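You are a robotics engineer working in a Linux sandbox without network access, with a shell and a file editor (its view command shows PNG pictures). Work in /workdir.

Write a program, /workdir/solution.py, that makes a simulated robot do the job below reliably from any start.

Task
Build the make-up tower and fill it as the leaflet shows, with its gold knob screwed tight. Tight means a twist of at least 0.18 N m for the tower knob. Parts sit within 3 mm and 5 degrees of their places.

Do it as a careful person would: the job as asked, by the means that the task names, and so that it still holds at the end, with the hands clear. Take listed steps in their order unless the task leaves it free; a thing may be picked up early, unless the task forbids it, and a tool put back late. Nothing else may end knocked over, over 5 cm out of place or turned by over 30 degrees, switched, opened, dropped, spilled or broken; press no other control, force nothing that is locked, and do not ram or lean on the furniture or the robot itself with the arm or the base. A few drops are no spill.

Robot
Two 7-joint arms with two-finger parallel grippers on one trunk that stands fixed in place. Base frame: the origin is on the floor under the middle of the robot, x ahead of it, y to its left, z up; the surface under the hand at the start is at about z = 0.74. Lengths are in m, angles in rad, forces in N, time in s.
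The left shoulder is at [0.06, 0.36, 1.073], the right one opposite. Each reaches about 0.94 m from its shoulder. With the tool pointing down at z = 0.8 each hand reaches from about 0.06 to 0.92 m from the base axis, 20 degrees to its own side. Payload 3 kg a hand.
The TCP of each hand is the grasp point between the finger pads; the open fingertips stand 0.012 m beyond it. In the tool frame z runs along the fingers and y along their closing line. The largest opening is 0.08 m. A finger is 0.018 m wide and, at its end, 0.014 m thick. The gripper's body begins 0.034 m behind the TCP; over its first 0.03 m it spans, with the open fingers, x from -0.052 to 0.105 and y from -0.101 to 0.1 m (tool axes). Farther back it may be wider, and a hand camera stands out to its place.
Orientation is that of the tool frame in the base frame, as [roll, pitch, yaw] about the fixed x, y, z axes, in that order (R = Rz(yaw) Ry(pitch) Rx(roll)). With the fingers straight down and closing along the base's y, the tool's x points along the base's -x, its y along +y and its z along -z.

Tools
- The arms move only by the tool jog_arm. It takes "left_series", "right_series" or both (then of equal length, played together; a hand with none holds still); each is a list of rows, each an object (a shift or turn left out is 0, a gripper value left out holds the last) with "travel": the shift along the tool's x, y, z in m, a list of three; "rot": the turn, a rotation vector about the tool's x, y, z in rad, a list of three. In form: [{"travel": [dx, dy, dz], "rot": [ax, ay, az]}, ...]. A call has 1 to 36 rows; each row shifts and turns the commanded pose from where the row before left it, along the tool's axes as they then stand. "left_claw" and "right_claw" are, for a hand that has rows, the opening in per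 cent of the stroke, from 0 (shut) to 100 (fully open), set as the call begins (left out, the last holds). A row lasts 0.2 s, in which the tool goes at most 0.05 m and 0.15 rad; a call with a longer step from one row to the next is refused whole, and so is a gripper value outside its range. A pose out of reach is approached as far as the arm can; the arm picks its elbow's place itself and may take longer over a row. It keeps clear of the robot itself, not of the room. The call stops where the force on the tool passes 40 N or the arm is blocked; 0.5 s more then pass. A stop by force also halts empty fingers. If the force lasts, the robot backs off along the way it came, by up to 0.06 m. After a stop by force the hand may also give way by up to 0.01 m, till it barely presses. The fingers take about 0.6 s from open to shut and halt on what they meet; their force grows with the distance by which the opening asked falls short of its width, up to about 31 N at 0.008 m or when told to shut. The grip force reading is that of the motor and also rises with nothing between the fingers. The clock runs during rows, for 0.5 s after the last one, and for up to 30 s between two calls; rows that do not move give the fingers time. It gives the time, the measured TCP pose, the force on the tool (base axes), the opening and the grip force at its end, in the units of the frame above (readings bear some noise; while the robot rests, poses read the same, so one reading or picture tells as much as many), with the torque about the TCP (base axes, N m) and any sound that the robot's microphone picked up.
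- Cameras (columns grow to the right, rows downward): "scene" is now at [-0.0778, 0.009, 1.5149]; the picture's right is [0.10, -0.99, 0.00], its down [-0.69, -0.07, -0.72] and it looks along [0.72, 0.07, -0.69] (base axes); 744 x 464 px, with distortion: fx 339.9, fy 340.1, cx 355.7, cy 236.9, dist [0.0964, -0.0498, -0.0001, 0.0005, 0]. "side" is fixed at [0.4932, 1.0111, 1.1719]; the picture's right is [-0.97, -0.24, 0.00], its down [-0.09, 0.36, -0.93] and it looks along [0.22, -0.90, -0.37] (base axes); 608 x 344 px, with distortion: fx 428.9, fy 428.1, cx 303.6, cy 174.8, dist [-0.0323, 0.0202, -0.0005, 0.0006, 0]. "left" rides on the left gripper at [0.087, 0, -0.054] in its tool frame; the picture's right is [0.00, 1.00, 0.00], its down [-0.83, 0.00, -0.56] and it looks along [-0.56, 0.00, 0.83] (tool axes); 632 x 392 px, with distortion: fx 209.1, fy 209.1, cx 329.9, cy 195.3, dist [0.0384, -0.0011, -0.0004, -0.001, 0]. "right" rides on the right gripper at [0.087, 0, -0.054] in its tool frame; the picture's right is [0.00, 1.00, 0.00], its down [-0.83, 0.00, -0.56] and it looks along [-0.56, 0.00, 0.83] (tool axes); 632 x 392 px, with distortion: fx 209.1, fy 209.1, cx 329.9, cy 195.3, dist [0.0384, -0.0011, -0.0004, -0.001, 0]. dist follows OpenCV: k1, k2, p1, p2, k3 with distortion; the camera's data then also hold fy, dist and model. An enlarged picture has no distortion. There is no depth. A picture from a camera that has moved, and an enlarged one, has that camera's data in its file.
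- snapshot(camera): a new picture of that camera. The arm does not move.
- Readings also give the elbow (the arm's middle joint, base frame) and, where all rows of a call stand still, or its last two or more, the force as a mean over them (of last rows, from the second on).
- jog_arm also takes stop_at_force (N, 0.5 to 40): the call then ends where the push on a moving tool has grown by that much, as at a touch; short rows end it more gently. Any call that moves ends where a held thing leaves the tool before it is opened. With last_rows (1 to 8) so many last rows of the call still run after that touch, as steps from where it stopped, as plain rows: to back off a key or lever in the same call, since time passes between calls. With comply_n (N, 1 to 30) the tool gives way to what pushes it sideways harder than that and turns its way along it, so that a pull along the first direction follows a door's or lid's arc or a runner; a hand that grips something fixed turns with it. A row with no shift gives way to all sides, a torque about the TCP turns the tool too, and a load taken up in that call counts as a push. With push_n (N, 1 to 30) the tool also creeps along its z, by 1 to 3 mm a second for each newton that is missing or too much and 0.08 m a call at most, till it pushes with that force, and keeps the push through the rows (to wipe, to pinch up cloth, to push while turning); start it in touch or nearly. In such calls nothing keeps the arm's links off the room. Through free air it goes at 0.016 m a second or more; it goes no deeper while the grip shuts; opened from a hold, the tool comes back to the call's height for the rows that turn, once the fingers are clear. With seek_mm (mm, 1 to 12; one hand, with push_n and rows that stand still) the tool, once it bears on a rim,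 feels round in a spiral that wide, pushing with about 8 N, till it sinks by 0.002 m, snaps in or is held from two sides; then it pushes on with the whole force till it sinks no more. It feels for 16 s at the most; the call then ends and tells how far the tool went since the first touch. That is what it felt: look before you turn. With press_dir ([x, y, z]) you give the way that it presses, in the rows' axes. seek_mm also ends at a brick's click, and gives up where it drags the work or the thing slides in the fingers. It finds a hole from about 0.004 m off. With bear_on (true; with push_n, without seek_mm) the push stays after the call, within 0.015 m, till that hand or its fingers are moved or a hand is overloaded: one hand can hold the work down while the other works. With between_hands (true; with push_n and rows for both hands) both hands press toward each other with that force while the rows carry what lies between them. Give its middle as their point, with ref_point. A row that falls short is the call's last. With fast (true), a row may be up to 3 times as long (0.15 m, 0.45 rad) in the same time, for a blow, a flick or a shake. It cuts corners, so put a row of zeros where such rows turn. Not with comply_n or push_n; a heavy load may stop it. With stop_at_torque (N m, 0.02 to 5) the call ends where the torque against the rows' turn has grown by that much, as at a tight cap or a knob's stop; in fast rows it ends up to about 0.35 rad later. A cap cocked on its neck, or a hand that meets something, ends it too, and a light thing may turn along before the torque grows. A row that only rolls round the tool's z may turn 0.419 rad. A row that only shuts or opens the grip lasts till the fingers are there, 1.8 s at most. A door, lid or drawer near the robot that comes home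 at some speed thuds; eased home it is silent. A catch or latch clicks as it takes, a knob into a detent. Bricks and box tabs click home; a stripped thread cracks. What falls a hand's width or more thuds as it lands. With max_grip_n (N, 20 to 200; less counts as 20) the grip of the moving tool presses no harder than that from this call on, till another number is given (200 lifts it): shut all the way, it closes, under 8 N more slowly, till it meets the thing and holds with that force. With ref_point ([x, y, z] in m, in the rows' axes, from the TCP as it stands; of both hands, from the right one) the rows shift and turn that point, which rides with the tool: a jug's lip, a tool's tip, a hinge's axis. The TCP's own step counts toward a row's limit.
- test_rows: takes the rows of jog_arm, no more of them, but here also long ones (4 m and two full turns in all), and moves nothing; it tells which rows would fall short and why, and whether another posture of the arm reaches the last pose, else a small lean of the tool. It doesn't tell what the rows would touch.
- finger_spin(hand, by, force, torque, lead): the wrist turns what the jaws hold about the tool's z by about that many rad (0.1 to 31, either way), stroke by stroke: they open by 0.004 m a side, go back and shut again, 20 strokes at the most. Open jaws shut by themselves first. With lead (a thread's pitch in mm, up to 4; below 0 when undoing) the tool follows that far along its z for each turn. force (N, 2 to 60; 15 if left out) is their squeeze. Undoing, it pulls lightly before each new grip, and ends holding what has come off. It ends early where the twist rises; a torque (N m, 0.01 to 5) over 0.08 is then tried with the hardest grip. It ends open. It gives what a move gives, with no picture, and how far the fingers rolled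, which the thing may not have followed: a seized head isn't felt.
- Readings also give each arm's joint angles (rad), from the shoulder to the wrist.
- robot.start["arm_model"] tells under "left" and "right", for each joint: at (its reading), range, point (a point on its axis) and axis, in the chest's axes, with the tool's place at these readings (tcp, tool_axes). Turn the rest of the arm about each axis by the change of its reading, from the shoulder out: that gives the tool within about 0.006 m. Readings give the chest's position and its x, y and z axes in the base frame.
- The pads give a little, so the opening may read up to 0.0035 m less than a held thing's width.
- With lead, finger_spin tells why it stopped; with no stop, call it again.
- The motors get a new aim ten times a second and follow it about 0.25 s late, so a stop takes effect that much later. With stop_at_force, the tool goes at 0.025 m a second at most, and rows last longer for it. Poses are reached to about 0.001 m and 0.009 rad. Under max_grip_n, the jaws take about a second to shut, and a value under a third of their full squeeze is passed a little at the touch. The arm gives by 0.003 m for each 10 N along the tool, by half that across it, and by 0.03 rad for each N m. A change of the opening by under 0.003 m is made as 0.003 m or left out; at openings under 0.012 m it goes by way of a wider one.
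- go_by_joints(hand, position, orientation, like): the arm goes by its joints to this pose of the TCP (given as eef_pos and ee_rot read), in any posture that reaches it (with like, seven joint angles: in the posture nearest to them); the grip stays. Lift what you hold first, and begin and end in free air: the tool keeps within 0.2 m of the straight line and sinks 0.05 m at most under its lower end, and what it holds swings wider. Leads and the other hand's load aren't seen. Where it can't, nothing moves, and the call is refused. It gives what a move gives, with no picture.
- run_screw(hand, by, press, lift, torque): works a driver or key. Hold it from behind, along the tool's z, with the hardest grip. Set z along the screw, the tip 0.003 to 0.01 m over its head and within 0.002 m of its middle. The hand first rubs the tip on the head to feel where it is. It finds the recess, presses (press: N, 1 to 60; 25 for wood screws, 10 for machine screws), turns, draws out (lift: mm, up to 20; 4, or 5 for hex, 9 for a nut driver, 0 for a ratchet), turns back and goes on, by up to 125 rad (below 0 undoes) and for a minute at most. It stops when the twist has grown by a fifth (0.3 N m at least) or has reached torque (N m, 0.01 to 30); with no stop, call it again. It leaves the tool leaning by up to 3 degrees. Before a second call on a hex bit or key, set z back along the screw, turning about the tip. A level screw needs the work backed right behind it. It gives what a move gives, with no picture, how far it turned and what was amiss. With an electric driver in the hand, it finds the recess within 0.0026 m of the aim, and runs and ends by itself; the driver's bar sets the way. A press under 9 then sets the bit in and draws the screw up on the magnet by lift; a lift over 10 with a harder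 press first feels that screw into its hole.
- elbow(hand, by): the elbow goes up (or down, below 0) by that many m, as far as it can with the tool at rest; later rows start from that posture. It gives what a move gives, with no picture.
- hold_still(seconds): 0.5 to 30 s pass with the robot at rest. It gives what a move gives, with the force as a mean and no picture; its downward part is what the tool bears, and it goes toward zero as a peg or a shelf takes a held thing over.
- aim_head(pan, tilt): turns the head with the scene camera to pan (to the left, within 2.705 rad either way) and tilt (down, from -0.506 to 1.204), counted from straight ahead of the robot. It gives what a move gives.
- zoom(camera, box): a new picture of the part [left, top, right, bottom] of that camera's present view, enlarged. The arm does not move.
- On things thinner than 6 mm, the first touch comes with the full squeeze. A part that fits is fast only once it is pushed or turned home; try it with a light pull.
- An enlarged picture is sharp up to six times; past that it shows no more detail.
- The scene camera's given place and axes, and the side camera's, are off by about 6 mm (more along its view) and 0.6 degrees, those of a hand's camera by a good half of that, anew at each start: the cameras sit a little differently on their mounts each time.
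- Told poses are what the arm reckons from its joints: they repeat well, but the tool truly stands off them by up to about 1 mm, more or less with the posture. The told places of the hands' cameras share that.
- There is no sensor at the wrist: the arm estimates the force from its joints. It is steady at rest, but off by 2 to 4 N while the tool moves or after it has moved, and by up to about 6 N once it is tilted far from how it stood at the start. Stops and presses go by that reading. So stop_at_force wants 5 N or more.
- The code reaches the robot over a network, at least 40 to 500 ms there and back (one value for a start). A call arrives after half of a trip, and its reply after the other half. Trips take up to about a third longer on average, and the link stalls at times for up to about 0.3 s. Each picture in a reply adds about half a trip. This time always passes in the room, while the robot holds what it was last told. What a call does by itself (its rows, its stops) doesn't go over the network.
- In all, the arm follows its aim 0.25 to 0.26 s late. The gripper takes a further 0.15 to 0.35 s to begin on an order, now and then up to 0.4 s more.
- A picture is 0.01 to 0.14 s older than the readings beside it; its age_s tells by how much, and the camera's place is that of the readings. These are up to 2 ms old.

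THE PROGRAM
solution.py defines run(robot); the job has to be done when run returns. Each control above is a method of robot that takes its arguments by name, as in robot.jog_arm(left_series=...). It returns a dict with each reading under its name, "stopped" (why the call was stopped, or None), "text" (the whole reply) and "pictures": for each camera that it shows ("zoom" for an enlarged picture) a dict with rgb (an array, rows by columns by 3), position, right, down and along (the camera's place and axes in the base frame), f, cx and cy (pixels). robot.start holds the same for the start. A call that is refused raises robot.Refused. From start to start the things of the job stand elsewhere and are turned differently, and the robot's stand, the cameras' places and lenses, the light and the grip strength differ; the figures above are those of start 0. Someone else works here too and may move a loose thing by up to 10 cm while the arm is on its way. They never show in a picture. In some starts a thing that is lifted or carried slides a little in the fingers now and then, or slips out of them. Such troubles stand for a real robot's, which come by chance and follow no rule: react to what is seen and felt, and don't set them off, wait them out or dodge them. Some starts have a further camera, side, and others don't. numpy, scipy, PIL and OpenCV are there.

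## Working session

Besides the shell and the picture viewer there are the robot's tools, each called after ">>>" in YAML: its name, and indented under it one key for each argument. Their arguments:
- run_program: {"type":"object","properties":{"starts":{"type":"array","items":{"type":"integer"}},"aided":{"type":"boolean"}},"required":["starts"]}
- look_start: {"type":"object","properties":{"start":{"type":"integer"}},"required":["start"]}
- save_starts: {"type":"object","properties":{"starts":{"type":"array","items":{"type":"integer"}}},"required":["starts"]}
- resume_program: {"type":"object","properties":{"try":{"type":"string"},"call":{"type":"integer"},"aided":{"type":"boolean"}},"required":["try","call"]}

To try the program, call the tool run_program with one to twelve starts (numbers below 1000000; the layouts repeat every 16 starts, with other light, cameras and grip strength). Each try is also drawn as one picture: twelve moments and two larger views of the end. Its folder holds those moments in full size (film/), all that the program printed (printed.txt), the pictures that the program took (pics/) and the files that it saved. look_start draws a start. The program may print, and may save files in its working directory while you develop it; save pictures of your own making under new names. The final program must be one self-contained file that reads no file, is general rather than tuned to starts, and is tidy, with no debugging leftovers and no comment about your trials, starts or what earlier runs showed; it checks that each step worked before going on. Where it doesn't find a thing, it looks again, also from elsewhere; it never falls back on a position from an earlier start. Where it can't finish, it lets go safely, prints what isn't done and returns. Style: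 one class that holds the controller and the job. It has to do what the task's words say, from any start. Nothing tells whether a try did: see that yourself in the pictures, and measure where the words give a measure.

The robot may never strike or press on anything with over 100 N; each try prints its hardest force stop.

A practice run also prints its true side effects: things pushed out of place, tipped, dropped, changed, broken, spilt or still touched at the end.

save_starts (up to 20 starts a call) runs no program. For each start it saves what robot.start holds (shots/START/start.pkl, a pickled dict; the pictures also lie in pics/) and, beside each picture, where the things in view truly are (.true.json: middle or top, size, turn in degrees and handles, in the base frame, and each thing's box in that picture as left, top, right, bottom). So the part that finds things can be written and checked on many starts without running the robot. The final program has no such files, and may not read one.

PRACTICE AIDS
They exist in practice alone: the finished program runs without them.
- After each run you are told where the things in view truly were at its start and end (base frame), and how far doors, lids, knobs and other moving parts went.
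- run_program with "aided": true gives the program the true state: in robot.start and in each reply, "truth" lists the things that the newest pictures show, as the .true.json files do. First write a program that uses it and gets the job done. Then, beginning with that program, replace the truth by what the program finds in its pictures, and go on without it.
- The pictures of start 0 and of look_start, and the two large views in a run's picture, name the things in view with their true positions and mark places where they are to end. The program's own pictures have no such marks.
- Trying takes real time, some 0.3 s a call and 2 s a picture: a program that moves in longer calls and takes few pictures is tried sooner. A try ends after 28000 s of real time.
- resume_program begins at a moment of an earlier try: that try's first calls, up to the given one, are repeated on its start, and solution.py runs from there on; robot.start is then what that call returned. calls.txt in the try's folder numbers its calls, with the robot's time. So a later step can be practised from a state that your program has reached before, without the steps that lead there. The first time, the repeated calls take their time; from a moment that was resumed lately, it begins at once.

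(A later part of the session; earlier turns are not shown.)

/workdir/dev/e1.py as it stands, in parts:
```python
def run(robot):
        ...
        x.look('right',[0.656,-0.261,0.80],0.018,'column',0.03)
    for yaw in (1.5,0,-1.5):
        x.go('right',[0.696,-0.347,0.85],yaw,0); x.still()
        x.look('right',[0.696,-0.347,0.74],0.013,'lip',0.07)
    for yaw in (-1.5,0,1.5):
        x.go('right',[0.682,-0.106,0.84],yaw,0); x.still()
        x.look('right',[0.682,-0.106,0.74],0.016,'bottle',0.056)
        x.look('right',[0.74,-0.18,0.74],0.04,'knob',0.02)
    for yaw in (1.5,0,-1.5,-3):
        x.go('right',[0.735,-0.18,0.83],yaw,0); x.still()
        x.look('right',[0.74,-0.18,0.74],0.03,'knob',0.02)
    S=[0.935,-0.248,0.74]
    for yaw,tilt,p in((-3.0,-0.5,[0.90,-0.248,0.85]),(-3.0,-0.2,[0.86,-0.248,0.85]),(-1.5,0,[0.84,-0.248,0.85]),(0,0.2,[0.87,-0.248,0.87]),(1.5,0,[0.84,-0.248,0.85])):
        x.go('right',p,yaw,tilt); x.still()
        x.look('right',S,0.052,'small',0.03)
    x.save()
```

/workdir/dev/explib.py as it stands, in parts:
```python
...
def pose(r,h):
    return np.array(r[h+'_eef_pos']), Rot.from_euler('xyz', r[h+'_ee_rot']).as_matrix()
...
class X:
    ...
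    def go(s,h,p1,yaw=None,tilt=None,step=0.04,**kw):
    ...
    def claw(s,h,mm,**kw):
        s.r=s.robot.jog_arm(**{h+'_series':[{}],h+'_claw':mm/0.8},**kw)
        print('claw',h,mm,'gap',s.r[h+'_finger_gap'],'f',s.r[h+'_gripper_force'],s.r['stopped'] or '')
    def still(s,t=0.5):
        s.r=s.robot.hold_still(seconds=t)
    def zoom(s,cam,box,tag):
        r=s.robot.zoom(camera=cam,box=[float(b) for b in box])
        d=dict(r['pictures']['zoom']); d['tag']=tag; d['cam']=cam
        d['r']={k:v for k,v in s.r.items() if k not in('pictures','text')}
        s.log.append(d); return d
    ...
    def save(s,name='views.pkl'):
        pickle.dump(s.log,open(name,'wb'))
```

```bash
cd /workdir; d=$(ls -d runs/* | tail -1); ls $d; cat $d/printed.txt | cut -c1-220 | tail -45
```

```text
calls.txt
film
film.png
pics
printed.txt
solution.py
go left [0.778 0.111 0.86 ] -3.0 0 err mm [0.9 0.7 0.7] rot [-0.005 -0.001 -0.001] F [1.8, 1.5, 0.5] q [-0.019, 1.009, 0.553, 1.178, -0.52, 1.086, -2.443] 
go left [0.78 0.3  0.93] -3.0 0 err mm [-0.1 -0.4  0.1] rot [0.001 0.    0.003] F [0.4, 0.6, 2.0] q [-0.346, 0.773, 0.581, 1.419, -0.449, 1.084, -2.683] 
go left [0.83  0.354 0.89 ] -3.0 0 err mm [-0.2  0.1 -0.5] rot [ 0.     0.002 -0.006] F [0.6, 0.8, 2.3] q [-0.302, 1.0, 0.52, 1.094, -0.475, 1.161, -2.805] 
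go left [0.83  0.354 0.89 ] -1.5 0 err mm [ 0.3  0.  -0.5] rot [-0.     0.002  0.004] F [0.7, 1.8, 0.9] q [-0.164, 0.951, 0.281, 1.101, -0.253, 1.122, -1.382] 
go left [0.83  0.354 0.89 ] 0 0 err mm [ 0.2  0.  -0.5] rot [ 0.004 -0.003 -0.001] F [1.4, 0.5, 3.1] q [-0.033, 0.927, 0.068, 1.115, -0.065, 1.098, 0.037] 
go left [0.83  0.354 0.89 ] 1.5 0 err mm [0.2 0.4 0.7] rot [-0.007  0.004  0.007] F [0.3, 0.7, 1.8] q [0.115, 0.939, -0.176, 1.101, 0.166, 1.119, 1.442] 
go left [0.63 0.45 0.86] 1.5 0 err mm [-0.8 -1.5 -0.6] rot [-0.001 -0.008  0.003] F [2.0, -0.8, 1.2] q [0.086, 0.408, -0.237, 2.129, 0.166, 0.614, 1.234] 
go left [0.63 0.45 0.86] 0.5 0 err mm [-0.1 -0.4  0.7] rot [-0.002  0.005 -0.   ] F [-0.4, 0.6, 3.3] q [-0.086, 0.401, -0.07, 2.119, 0.047, 0.628, 0.309] 
go left [0.63 0.45 0.86] -0.6 0 err mm [ 0.3 -0.3  0.1] rot [ 0.002  0.001 -0.004] F [1.2, 1.7, 1.3] q [-0.272, 0.403, 0.115, 2.121, -0.082, 0.621, -0.703] 
go left [0.63 0.45 0.86] -1.6 0 err mm [ 0.1 -0.2  0.1] rot [ 0.     0.002 -0.004] F [2.3, 0.2, 1.6] q [-0.447, 0.419, 0.29, 2.117, -0.197, 0.632, -1.625] 
go left [0.612 0.227 0.83 ] -1.6 0 err mm [ 1.  -0.5 -0.2] rot [ 0.002 -0.007 -0.001] F [0.7, 2.6, -0.2] q [-0.099, 0.473, 0.325, 2.145, -0.286, 0.557, -1.164] 
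go left [0.612 0.227 0.83 ] 0 0 err mm [-0.8  0.3 -0.2] rot [-0.008  0.003  0.004] F [0.7, -0.2, 1.2] q [0.195, 0.443, 0.038, 2.154, -0.019, 0.545, 0.25] 
go left [0.612 0.227 0.83 ] 1.5 0 err mm [ 0.3 -0.6 -0.3] rot [-0.    -0.002  0.006] F [1.6, 0.9, 1.3] q [0.492, 0.461, -0.246, 2.149, 0.206, 0.552, 1.602] 
go left [0.48 0.42 1.2 ] 0 0 err mm [ 0.2 -0.1  0.5] rot [ 0.004 -0.004 -0.002] F [0.7, -0.5, 0.4] q [0.351, -0.473, -0.396, 2.176, -0.183, 1.405, 0.023] 
go right [ 0.656 -0.261  0.95 ] 0 0 err mm [-1.7 -1.3  0.1] rot [ 0.002 -0.002  0.004] F [-0.1, 1.4, -1.4] q [0.126, 0.3, 0.038, 1.998, -0.014, 0.841, 0.169] 
go right [ 0.656 -0.261  0.86 ] -1.5 0 err mm [ 0.2 -0.7  0.6] rot [-0.002  0.003 -0.001] F [0.2, 1.0, 1.1] q [0.339, 0.469, -0.18, 2.012, 0.127, 0.674, 1.58] 
go right [ 0.656 -0.261  0.86 ] 0 0 err mm [0.3 0.4 0.6] rot [-0.004 -0.005 -0.006] F [0.7, 0.2, -1.2] q [0.086, 0.463, 0.082, 2.019, -0.066, 0.658, 0.216] 
go right [ 0.656 -0.261  0.86 ] 1.5 0 err mm [ 0.7  0.9 -0.3] rot [0.003 0.005 0.004] F [0.7, 0.5, 0.4] q [-0.178, 0.496, 0.353, 2.004, -0.255, 0.689, -1.169] 
go right [ 0.696 -0.347  0.85 ] 1.5 0 err mm [-0.5  0.  -0.5] rot [ 0.003 -0.002  0.003] F [0.6, 0.8, -0.1] q [-0.276, 0.583, 0.312, 1.881, -0.255, 0.714, -1.321] 
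go right [ 0.696 -0.347  0.85 ] 0 0 err mm [-0.1  0.  -0.1] rot [ 0.001  0.002 -0.004] F [1.4, 0.3, -0.6] q [-0.009, 0.559, 0.031, 1.881, -0.024, 0.703, 0.038] 
go right [ 0.696 -0.347  0.85 ] -1.5 0 err mm [-0.1 -0.4  0.4] rot [ 0.    -0.002  0.002] F [-0.9, 1.1, 0.1] q [0.253, 0.574, -0.248, 1.88, 0.206, 0.71, 1.386] 
go right [ 0.682 -0.106  0.84 ] -1.5 0 err mm [ 0.2 -0.2 -1.3] rot [-0.003  0.001  0.   ] F [0.6, 0.0, 0.0] q [0.56, 0.682, -0.194, 1.712, 0.173, 0.764, 1.785] 
go right [ 0.682 -0.106  0.84 ] 0 0 err mm [-0.3 -0.3  0.3] rot [ 0.004 -0.002  0.004] F [-1.6, 0.2, -1.3] q [0.307, 0.668, 0.089, 1.721, -0.077, 0.754, 0.431] 
go right [ 0.682 -0.106  0.84 ] 1.5 0 err mm [-0.3  0.2  0.8] rot [-0.004 -0.001  0.007] F [-0.2, -0.2, 0.0] q [0.07, 0.705, 0.36, 1.709, -0.333, 0.789, -0.918] 
go right [ 0.735 -0.18   0.83 ] 1.5 0 err mm [-0.1 -0.7 -0.1] rot [0.    0.002 0.001] F [-1.0, 1.6, -0.6] q [-0.019, 0.796, 0.333, 1.571, -0.323, 0.833, -1.059] 
go right [ 0.735 -0.18   0.83 ] 0 0 err mm [ 0.   1.2 -0.8] rot [ 0.006  0.002 -0.006] F [0.1, 0.1, -1.2] q [0.213, 0.763, 0.056, 1.58, -0.047, 0.799, 0.293] 
go right [ 0.735 -0.18   0.83 ] -1.5 0 err mm [ 0.3 -0.6  0.8] rot [-0.002  0.001 -0.001] F [0.0, 0.4, -0.5] q [0.45, 0.777, -0.227, 1.574, 0.218, 0.819, 1.639] 
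go right [ 0.735 -0.18   0.83 ] -3 0 err mm [-0.9 -0.2 -0.5] rot [-0.001 -0.003  0.598] F [-1.1, 1.4, -0.1] q [1.157, 1.545, -1.468, 1.494, 1.538, 1.466, 2.066] 
Traceback (most recent call last):
  File "solution.py", line 98, in run
    x.go('right',p,yaw,tilt); x.still()
    ~~~~^^^^^^^^^^^^^^^^^^^^
  File "solution.py", line 25, in go
    s.r=s.robot.jog_arm(**{h+'_series':rows[k:k+36]},**kw)
        ~~~~~~~~~~~~~~~^^^^^^^^^^^^^^^^^^^^^^^^^^^^^^^^^^^
Refused: row 1 steps farther than a row can; nothing moved
```

```bash
cd /workdir; python3 - <<'EOF'
s=open('dev/e1.py').read()
s=s.replace("for yaw in (1.5,0,-1.5,-3):","for yaw in (-1.5,0,1.5,3):")
s=s.replace("((-3.0,-0.5,[0.90,-0.248,0.85]),(-3.0,-0.2,[0.86,-0.248,0.85]),(-1.5,0,[0.84,-0.248,0.85]),(0,0.2,[0.87,-0.248,0.87]),(1.5,0,[0.84,-0.248,0.85]))","((3.2,-0.5,[0.90,-0.248,0.85]),(3.2,-0.2,[0.86,-0.248,0.85]),(1.5,0,[0.84,-0.248,0.85]),(0,0.2,[0.87,-0.248,0.87]),(-1.5,0,[0.84,-0.248,0.85]))")
s=s.replace("    x.save()\n","""    x.go('right',[0.65,-0.2,0.95],0,0); x.go('left',[0.6,0.3,0.95],0,0); x.still(1)
    for h in ('left','right'):
        for mm in (80,60,40,20,10,0):
            x.claw(h,mm); x.still()
            x.zoom(h,[200,220,460,380],'fing'); x.zoom(h,[100,120,560,392],'fingwide')
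    x.save()
    for h in ('left',):
        p0,R0=pose(x.r,h); cmd=np.zeros(3)
        for d in [[0,0,0]]*2+[[3e-4,0,0]]*4+[[-3e-4,0,0]]*4+[[0,3e-4,0]]*4+[[0,-3e-4,0]]*4+[[0,0,0.01],[0,0,0],[0,0,0.01],[0,0,0],[0,0,-0.02],[0,0,0],[0,0,0],[0.05,0,0],[0,0,0],[0,0,0],[-0.05,0,0],[0,0,0],[0,0,0]]:
            x.r=robot.jog_arm(left_series=[dict(travel=d)]); cmd+=d
            p,R=pose(x.r,h)
            print('STEP',x.r['time'],d,np.round(cmd*1e3,1),np.round(((p-p0)@R0-cmd)*1e3,1),np.round(Rot.from_matrix(R0.T@R).as_rotvec()*1e3,1),x.r[h+'_force'])
""")
open('dev/e1.py','w').write(s)
EOF
cat dev/explib.py dev/e1.py > solution.py
```

```text
(no output)
```

>>> run_program:
  starts: [0]
  aided: true

```text
start 0: the program ran to its end; ended at 245 s after 240 calls; force stops 0; side effects: none; picture: runs/005_start0/film.png
truly, at the start (base frame, m): tower base middle [0.778, 0.111, 0.757], turned -89.0 degrees; cream pot middle [0.895, 0.514, 0.76], turned 74.0 degrees; divider middle [0.633, 0.514, 0.771], turned -2.0 degrees; cream pot middle [0.612, 0.227, 0.76], turned -6.0 degrees; divider middle [0.632, 0.479, 0.771], turned -2.0 degrees; cream pot middle [0.606, 0.093, 0.76], turned -17.0 degrees; divider middle [0.631, 0.444, 0.771], turned -2.0 degrees; cream pot middle [0.71, 0.329, 0.76], turned -41.0 degrees; divider middle [0.629, 0.409, 0.771], turned -2.0 degrees; tower column middle [0.656, -0.261, 0.784], turned -144.0 degrees; large tier middle [0.855, 0.354, 0.791], turned -90.0 degrees; small tier middle [0.935, -0.248, 0.755], turned -4.0 degrees; serum bottle middle [0.835, -0.312, 0.767], turned -13.0 degrees; black lipstick middle [0.696, -0.347, 0.774], turned -21.0 degrees; serum bottle middle [0.682, -0.106, 0.767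], turned 134.0 degrees; black lipstick middle [0.661, -0.045, 0.774], turned 106.0 degrees
truly, at the end (base frame, m): tower base middle [0.778, 0.111, 0.757], turned -89.0 degrees; cream pot middle [0.895, 0.514, 0.76], turned 74.0 degrees; divider middle [0.633, 0.514, 0.771], turned -2.0 degrees; cream pot middle [0.612, 0.227, 0.76], turned -6.0 degrees; divider middle [0.632, 0.479, 0.771], turned -2.0 degrees; cream pot middle [0.606, 0.093, 0.76], turned -17.0 degrees; divider middle [0.631, 0.444, 0.771], turned -2.0 degrees; cream pot middle [0.71, 0.329, 0.76], turned -41.0 degrees; divider middle [0.629, 0.409, 0.771], turned -2.0 degrees; tower column middle [0.656, -0.261, 0.784], turned -144.0 degrees; large tier middle [0.855, 0.354, 0.791], turned -90.0 degrees; small tier middle [0.935, -0.248, 0.755], turned -4.0 degrees; serum bottle middle [0.835, -0.312, 0.767], turned -13.0 degrees; black lipstick middle [0.696, -0.347, 0.774], turned -21.0 degrees; serum bottle middle [0.682, -0.106, 0.767], turned 134.0 degrees; black lipstick middle [0.661, -0.045, 0.774], turned 106.0 degrees
. 0.] [0. 0. 0.] [-0.3, 1.4, 0.8]
STEP 219.0 [0, 0, 0] [0. 0. 0.] [0. 0. 0.] [0. 0. 0.] [-0.3, 1.3, 1.0]
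STEP 219.8 [0.0003, 0, 0] [0.3 0.  0. ] [-0.3  0.   0. ] [0. 0. 0.] [-0.2, 1.3, 0.9]
STEP 220.7 [0.0003, 0, 0] [0.6 0.  0. ] [ 0.5 -0.2  0.1] [0. 0. 0.] [0.8, -0.3, 1.5]
STEP 221.6 [0.0003, 0, 0] [0.9 0.  0. ] [ 0.1 -0.2  0.1] [0. 0. 0.] [0.7, -0.2, 1.6]
STEP 222.5 [0.0003, 0, 0] [1.2 0.  0. ] [-0.2 -0.2  0.1] [0. 0. 0.] [0.9, -0.2, 1.6]
STEP 223.4 [-0.0003, 0, 0] [0.9 0.  0. ] [ 0.2 -0.2  0.1] [0. 0. 0.] [0.8, -0.3, 1.5]
STEP 224.3 [-0.0003, 0, 0] [0.6 0.  0. ] [ 0.4 -0.2  0.1] [0. 0. 0.] [0.7, -0.3, 1.7]
STEP 225.1 [-0.0003, 0, 0] [0.3 0.  0. ] [-0.6 -0.2  0.2] [0. 0. 0.] [0.1, 0.0, 1.9]
STEP 226.0 [-0.0003, 0, 0] [0. 0. 0.] [ 0.2 -0.3 -0. ] [0. 0. 0.] [0.9, -0.1, 1.9]
STEP 226.9 [0, 0.0003, 0] [0.  0.3 0. ] [ 0.2 -0.6 -0. ] [0. 0. 0.] [1.0, -0.3, 1.9]
STEP 227.8 [0, 0.0003, 0] [0.  0.6 0. ] [0.5 0.3 0. ] [0. 0. 0.] [0.8, -0.4, 1.0]
STEP 228.7 [0, 0.0003, 0] [0.  0.9 0. ] [ 0.5 -0.1  0. ] [0. 0. 0.] [0.7, -0.3, 1.2]
STEP 229.6 [0, 0.0003, 0] [0.  1.2 0. ] [ 0.5 -0.4  0. ] [0. 0. 0.] [0.6, -0.3, 1.1]
STEP 230.4 [0, -0.0003, 0] [0.  0.9 0. ] [ 0.5 -0.1  0. ] [0. 0. 0.] [0.7, -0.2, 1.0]
STEP 231.3 [0, -0.0003, 0] [0.  0.6 0. ] [0.5 0.2 0. ] [0. 0. 0.] [0.7, -0.4, 1.2]
STEP 232.2 [0, -0.0003, 0] [0.  0.3 0. ] [0.5 0.5 0. ] [0. 0. 0.] [0.8, -0.4, 1.2]
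STEP 233.1 [0, -0.0003, 0] [0. 0. 0.] [ 0.3 -0.3 -0.1] [0. 0. 0.] [0.7, 1.6, -0.1]
STEP 234.0 [0, 0, 0.01] [ 0.  0. 10.] [ 0.1 -0.1 -0. ] [-0. -2. -0.] [-0.3, 0.7, 1.4]
STEP 234.8 [0, 0, 0] [ 0.  0. 10.] [ 0.2 -0.1  0.1] [0. 0. 0.] [-0.1, 0.6, 1.1]
STEP 235.7 [0, 0, 0.01] [ 0.  0. 20.] [ 0.6 -0.2 -0. ] [0. 0. 0.] [0.0, 0.4, 2.7]
STEP 236.6 [0, 0, 0] [ 0.  0. 20.] [ 0.5 -0.2 -0.2] [0. 0. 0.] [0.1, 0.4, 2.7]
STEP 237.5 [0, 0, -0.02] [0. 0. 0.] [ 0.1 -0.1 -0. ] [-0. -0.  2.] [-0.3, 1.0, 0.2]
STEP 238.4 [0, 0, 0] [0. 0. 0.] [ 0.1 -0.   0.1] [0. 0. 0.] [-0.3, 0.9, 0.3]
STEP 239.3 [0, 0, 0] [0. 0. 0.] [ 0.1 -0.1  0.1] [0. 0. 0.] [-0.5, 1.0, 0.5]
STEP 240.1 [0.05, 0, 0] [50.  0.  0.] [ 0.1 -0.7  0.5] [ 0. -4.  2.] [1.9, 0.2, 2.5]
STEP 241.0 [0, 0, 0] [50.  0.  0.] [ 0.4 -0.6 -0. ] [0. 0. 0.] [1.7, 0.6, 2.0]
STEP 241.9 [0, 0, 0] [50.  0.  0.] [ 0.4 -0.5  0.1] [0. 0. 0.] [1.7, 0.5, 2.0]
STEP 242.8 [-0.05, 0, 0] [0. 0. 0.] [ 0.   0.1 -0.5] [ 1.  2. -0.] [0.4, 0.2, 2.2]
STEP 243.7 [0, 0, 0] [0. 0. 0.] [0.2 0.1 0.2] [ 1. -0.  0.] [0.5, 1.6, 0.9]
STEP 244.6 [0, 0, 0] [0. 0. 0.] [0.2 0.1 0.2] [ 1. -0.  0.] [0.5, 1.7, 1.0]
```

```bash
cd /workdir; d=$(ls -d runs/* | tail -1); ls $d; cat $d/printed.txt | cut -c1-200 | tail -53
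```

```text
calls.txt
film
film.png
pics
printed.txt
solution.py
views.pkl
go right [ 0.735 -0.18   0.83 ] 0 0 err mm [ 0.1 -0.2 -0.4] rot [ 0.002 -0.002 -0.004] F [-0.4, 1.6, 0.0] q [0.209, 0.761, 0.059, 1.583, -0.056, 0.796, 0.293] 
go right [ 0.735 -0.18   0.83 ] 1.5 0 err mm [ 0.3 -0.7 -0.7] rot [-0.004 -0.     0.007] F [-0.3, 0.6, -0.5] q [-0.038, 0.803, 0.36, 1.569, -0.353, 0.838, -1.047] 
go right [ 0.735 -0.18   0.83 ] 3 0 err mm [-0.1 -0.2 -0.3] rot [-0.002  0.     0.008] F [-0.4, -0.4, -0.6] q [-0.23, 0.881, 0.607, 1.552, -0.6, 0.902, -2.419] 
go right [ 0.9   -0.248  0.85 ] 3.2 -0.5 err mm [-0.8 -0.4 -0.6] rot [-0.001 -0.001 -0.001] F [-0.4, 0.7, -1.3] q [-0.188, 1.138, 0.496, 1.121, -0.808, 0.539, -2.655] 
go right [ 0.86  -0.248  0.85 ] 3.2 -0.2 err mm [ 0.   0.6 -0.1] rot [0.001 0.005 0.003] F [0.0, 0.5, -1.2] q [-0.204, 1.115, 0.583, 1.082, -0.661, 0.915, -2.791] 
go right [ 0.84  -0.248  0.85 ] 1.5 0 err mm [ 0.6  0.1 -0.1] rot [-0.005  0.001 -0.002] F [-0.5, -0.4, -0.3] q [-0.035, 1.122, 0.347, 0.909, -0.347, 1.159, -1.232] 
go right [ 0.87  -0.248  0.87 ] 0 0.2 err mm [ 0.6 -0.3  0.6] rot [ 0.007 -0.007 -0.004] F [-0.9, -0.3, -0.9] q [0.058, 1.031, 0.14, 1.042, -0.182, 0.873, 0.225] 
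go right [ 0.84  -0.248  0.85 ] -1.5 0 err mm [-0.7 -0.1  0.2] rot [-0.005  0.003 -0.007] F [0.0, -0.2, -0.4] q [0.188, 1.087, -0.087, 0.927, 0.08, 1.134, 1.621] 
go right [ 0.65 -0.2   0.95] 0 0 err mm [-0.2 -0.4 -0.3] rot [0.    0.    0.004] F [0.9, -0.3, -0.3] q [0.049, 0.333, 0.229, 1.96, -0.096, 0.859, 0.325] 
go left [0.6  0.3  0.95] 0 0 err mm [0.2 0.4 0.6] rot [ 0.    -0.    -0.002] F [0.1, 1.6, 1.6] q [0.436, 0.155, -0.33, 2.217, 0.072, 0.78, 0.058] 
claw left 80 gap 0.08 f 0.0 
claw left 60 gap 0.06 f 0.0 
claw left 40 gap 0.04 f 0.0 
claw left 20 gap 0.02 f 0.1 
claw left 10 gap 0.0099 f 0.1 
claw left 0 gap 0.0 f 24.4 
claw right 80 gap 0.08 f 0.1 
claw right 60 gap 0.06 f 0.1 
claw right 40 gap 0.04 f 0.0 
claw right 20 gap 0.02 f 0.0 
claw right 10 gap 0.0099 f 0.1 
claw right 0 gap 0.0 f 24.4 
STEP 218.1 [0, 0, 0] [0. 0. 0.] [0. 0. 0.] [0. 0. 0.] [-0.3, 1.4, 0.8]
STEP 219.0 [0, 0, 0] [0. 0. 0.] [0. 0. 0.] [0. 0. 0.] [-0.3, 1.3, 1.0]
STEP 219.8 [0.0003, 0, 0] [0.3 0.  0. ] [-0.3  0.   0. ] [0. 0. 0.] [-0.2, 1.3, 0.9]
STEP 220.7 [0.0003, 0, 0] [0.6 0.  0. ] [ 0.5 -0.2  0.1] [0. 0. 0.] [0.8, -0.3, 1.5]
STEP 221.6 [0.0003, 0, 0] [0.9 0.  0. ] [ 0.1 -0.2  0.1] [0. 0. 0.] [0.7, -0.2, 1.6]
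STEP 222.5 [0.0003, 0, 0] [1.2 0.  0. ] [-0.2 -0.2  0.1] [0. 0. 0.] [0.9, -0.2, 1.6]
STEP 223.4 [-0.0003, 0, 0] [0.9 0.  0. ] [ 0.2 -0.2  0.1] [0. 0. 0.] [0.8, -0.3, 1.5]
STEP 224.3 [-0.0003, 0, 0] [0.6 0.  0. ] [ 0.4 -0.2  0.1] [0. 0. 0.] [0.7, -0.3, 1.7]
STEP 225.1 [-0.0003, 0, 0] [0.3 0.  0. ] [-0.6 -0.2  0.2] [0. 0. 0.] [0.1, 0.0, 1.9]
STEP 226.0 [-0.0003, 0, 0] [0. 0. 0.] [ 0.2 -0.3 -0. ] [0. 0. 0.] [0.9, -0.1, 1.9]
STEP 226.9 [0, 0.0003, 0] [0.  0.3 0. ] [ 0.2 -0.6 -0. ] [0. 0. 0.] [1.0, -0.3, 1.9]
STEP 227.8 [0, 0.0003, 0] [0.  0.6 0. ] [0.5 0.3 0. ] [0. 0. 0.] [0.8, -0.4, 1.0]
STEP 228.7 [0, 0.0003, 0] [0.  0.9 0. ] [ 0.5 -0.1  0. ] [0. 0. 0.] [0.7, -0.3, 1.2]
STEP 229.6 [0, 0.0003, 0] [0.  1.2 0. ] [ 0.5 -0.4  0. ] [0. 0. 0.] [0.6, -0.3, 1.1]
STEP 230.4 [0, -0.0003, 0] [0.  0.9 0. ] [ 0.5 -0.1  0. ] [0. 0. 0.] [0.7, -0.2, 1.0]
STEP 231.3 [0, -0.0003, 0] [0.  0.6 0. ] [0.5 0.2 0. ] [0. 0. 0.] [0.7, -0.4, 1.2]
STEP 232.2 [0, -0.0003, 0] [0.  0.3 0. ] [0.5 0.5 0. ] [0. 0. 0.] [0.8, -0.4, 1.2]
STEP 233.1 [0, -0.0003, 0] [0. 0. 0.] [ 0.3 -0.3 -0.1] [0. 0. 0.] [0.7, 1.6, -0.1]
STEP 234.0 [0, 0, 0.01] [ 0.  0. 10.] [ 0.1 -0.1 -0. ] [-0. -2. -0.] [-0.3, 0.7, 1.4]
STEP 234.8 [0, 0, 0] [ 0.  0. 10.] [ 0.2 -0.1  0.1] [0. 0. 0.] [-0.1, 0.6, 1.1]
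STEP 235.7 [0, 0, 0.01] [ 0.  0. 20.] [ 0.6 -0.2 -0. ] [0. 0. 0.] [0.0, 0.4, 2.7]
STEP 236.6 [0, 0, 0] [ 0.  0. 20.] [ 0.5 -0.2 -0.2] [0. 0. 0.] [0.1, 0.4, 2.7]
STEP 237.5 [0, 0, -0.02] [0. 0. 0.] [ 0.1 -0.1 -0. ] [-0. -0.  2.] [-0.3, 1.0, 0.2]
STEP 238.4 [0, 0, 0] [0. 0. 0.] [ 0.1 -0.   0.1] [0. 0. 0.] [-0.3, 0.9, 0.3]
STEP 239.3 [0, 0, 0] [0. 0. 0.] [ 0.1 -0.1  0.1] [0. 0. 0.] [-0.5, 1.0, 0.5]
STEP 240.1 [0.05, 0, 0] [50.  0.  0.] [ 0.1 -0.7  0.5] [ 0. -4.  2.] [1.9, 0.2, 2.5]
STEP 241.0 [0, 0, 0] [50.  0.  0.] [ 0.4 -0.6 -0. ] [0. 0. 0.] [1.7, 0.6, 2.0]
STEP 241.9 [0, 0, 0] [50.  0.  0.] [ 0.4 -0.5  0.1] [0. 0. 0.] [1.7, 0.5, 2.0]
STEP 242.8 [-0.05, 0, 0] [0. 0. 0.] [ 0.   0.1 -0.5] [ 1.  2. -0.] [0.4, 0.2, 2.2]
STEP 243.7 [0, 0, 0] [0. 0. 0.] [0.2 0.1 0.2] [ 1. -0.  0.] [0.5, 1.6, 0.9]
STEP 244.6 [0, 0, 0] [0. 0. 0.] [0.2 0.1 0.2] [ 1. -0.  0.] [0.5, 1.7, 1.0]
```

```bash
cd /workdir; cat > dev/vm.py <<'EOF'
import pickle, sys, numpy as np
from PIL import Image, ImageDraw
def mont(ims,labels,out,cols=2,scale=1.0):
    ims=[Image.fromarray(i) for i in ims]
    w=int(max(i.width for i in ims)*scale);h=int(max(i.height for i in ims)*scale)
    rows=(len(ims)+cols-1)//cols
    W=Image.new('RGB',(w*cols,h*rows))
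    for k,im in enumerate(ims):
        im=im.resize((int(im.width*scale),int(im.height*scale)),Image.LANCZOS)
        ImageDraw.Draw(im).text((3,3),str(labels[k]),fill=(255,255,0))
        W.paste(im,((k%cols)*w,(k//cols)*h))
    W.save(out)
if __name__=='__main__':
    V=pickle.load(open(sys.argv[1],'rb'))
    idx=[int(a) for a in sys.argv[4:]]
    if not idx:
        print([(i,v['tag']) for i,v in enumerate(V)])
    else: mont([V[i]['rgb'] for i in idx],[f"{i} {V[i]['tag']} f{V[i]['f']}" for i in idx],'/tmp/m.png',int(sys.argv[2]),float(sys.argv[3]))
EOF
python3 dev/vm.py runs/005_start0/views.pkl 2 1; python3 dev/vm.py runs/005_start0/views.pkl 2 1 0 1 3 4 5 10
```

```text
[(0, 'scene'), (1, 'homeL'), (2, 'homeR'), (3, 'base'), (4, 'base'), (5, 'base'), (6, 'base'), (7, 'base'), (8, 'base'), (9, 'fingers'), (10, 'hand'), (11, 'base'), (12, 'base'), (13, 'base'), (14, 'base'), (15, 'base'), (16, 'base'), (17, 'fingers'), (18, 'hand'), (19, 'base'), (20, 'base'), (21, 'base'), (22, 'base'), (23, 'base'), (24, 'base'), (25, 'fingers'), (26, 'hand'), (27, 'base'), (28, 'base'), (29, 'base'), (30, 'base'), (31, 'base'), (32, 'base'), (33, 'fingers'), (34, 'hand'), (35, 'large'), (36, 'large'), (37, 'large'), (38, 'large'), (39, 'large'), (40, 'large'), (41, 'large'), (42, 'large'), (43, 'large'), (44, 'large'), (45, 'large'), (46, 'large'), (47, 'large'), (48, 'large'), (49, 'large'), (50, 'large'), (51, 'rack'), (52, 'rack'), (53, 'rack'), (54, 'rack'), (55, 'rack'), (56, 'rack'), (57, 'rack'), (58, 'rack'), (59, 'pot'), (60, 'pot'), (61, 'pot'), (62, 'column'), (63, 'column'), (64, 'column'), (65, 'column'), (66, 'column'), (67, 'column'), (68, 'lip'), (69, 'lip'), (70, 'lip'), (71, 'bottle'), (72, 'knob'), (73, 'bottle'), (74, 'knob'), (75, 'bottle'), (76, 'knob'), (77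, 'knob'), (78, 'knob'), (79, 'knob'), (80, 'knob'), (81, 'small'), (82, 'small'), (83, 'small'), (84, 'small'), (85, 'small'), (86, 'fing'), (87, 'fingwide'), (88, 'fing'), (89, 'fingwide'), (90, 'fing'), (91, 'fingwide'), (92, 'fing'), (93, 'fingwide'), (94, 'fing'), (95, 'fingwide'), (96, 'fing'), (97, 'fingwide'), (98, 'fing'), (99, 'fingwide'), (100, 'fing'), (101, 'fingwide'), (102, 'fing'), (103, 'fingwide'), (104, 'fing'), (105, 'fingwide'), (106, 'fing'), (107, 'fingwide'), (108, 'fing'), (109, 'fingwide')]
```

View /tmp/m.png

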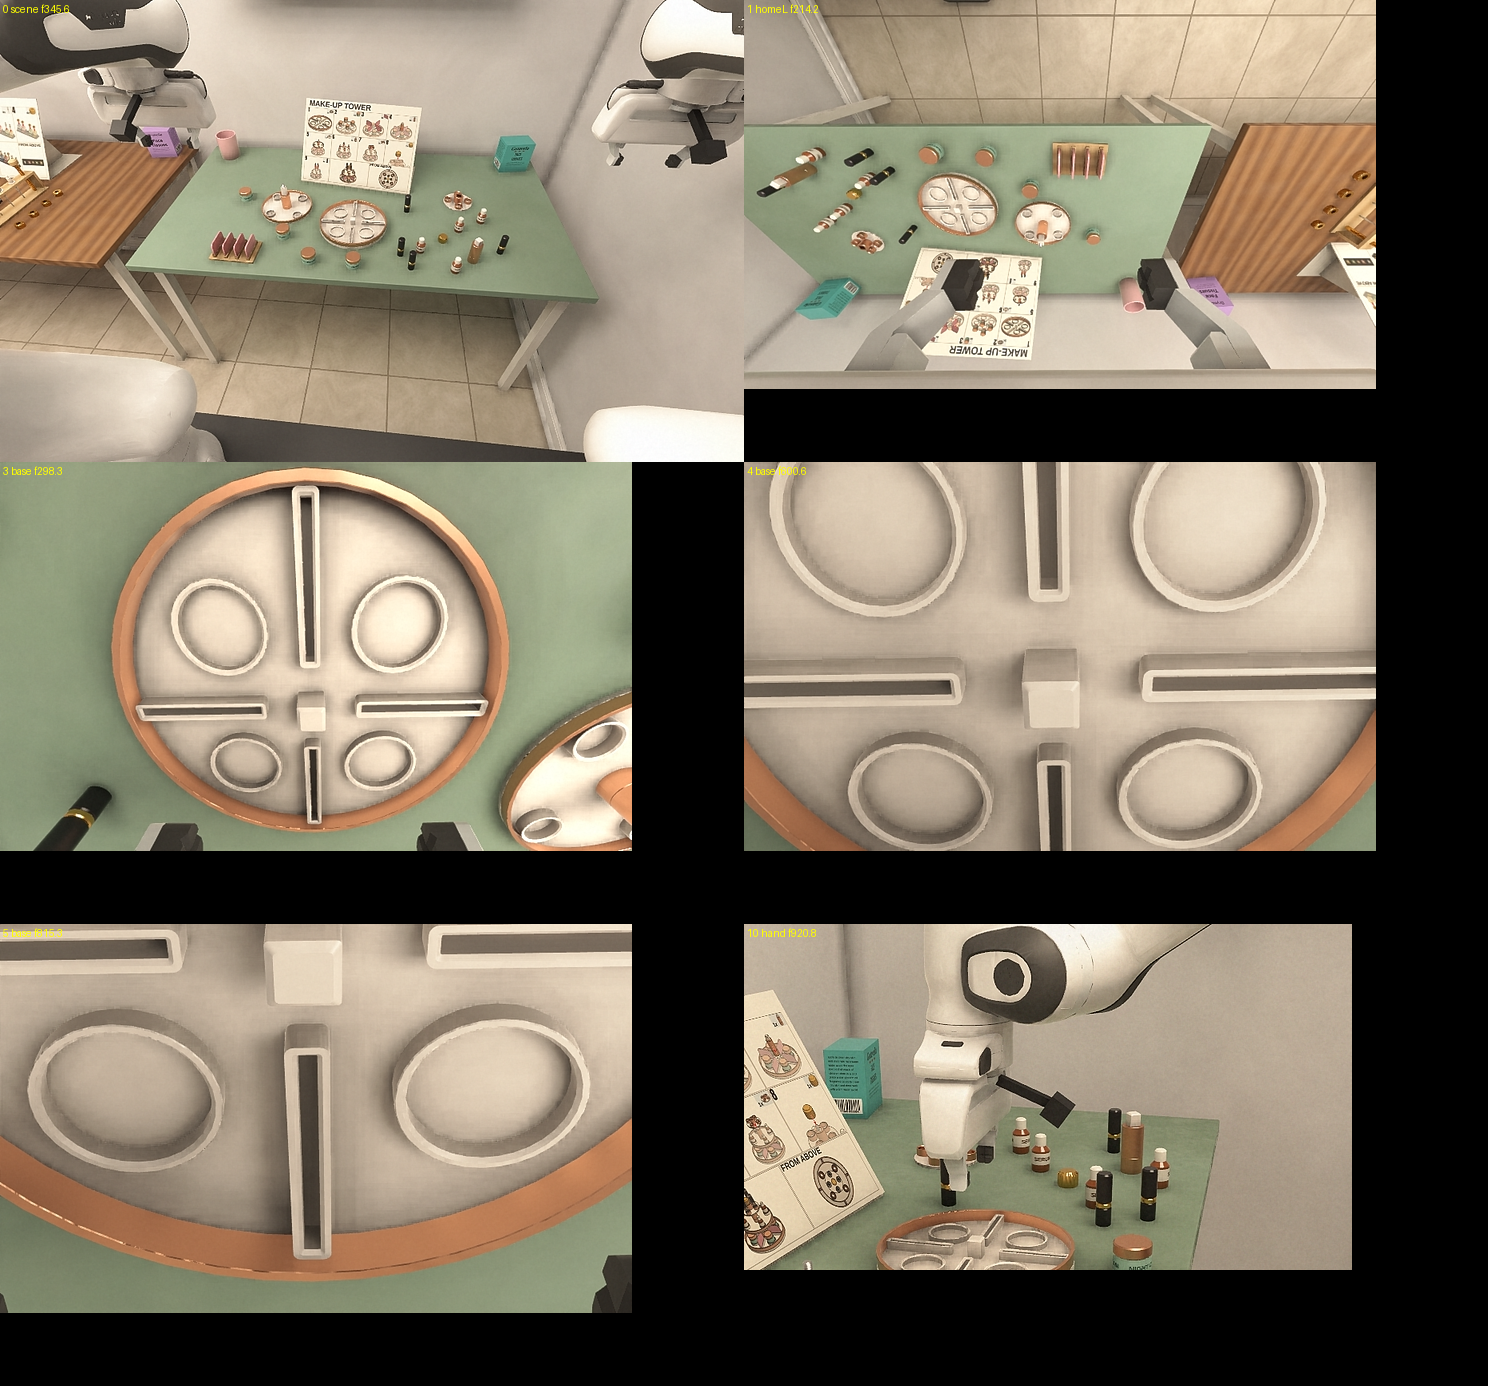

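```bash
cd /workdir; python3 dev/vm.py runs/005_start0/views.pkl 3 0.8 43 44 45 46 53 54 55 60 64 65 69 73 78 81 82
```

```text
(no output)
```

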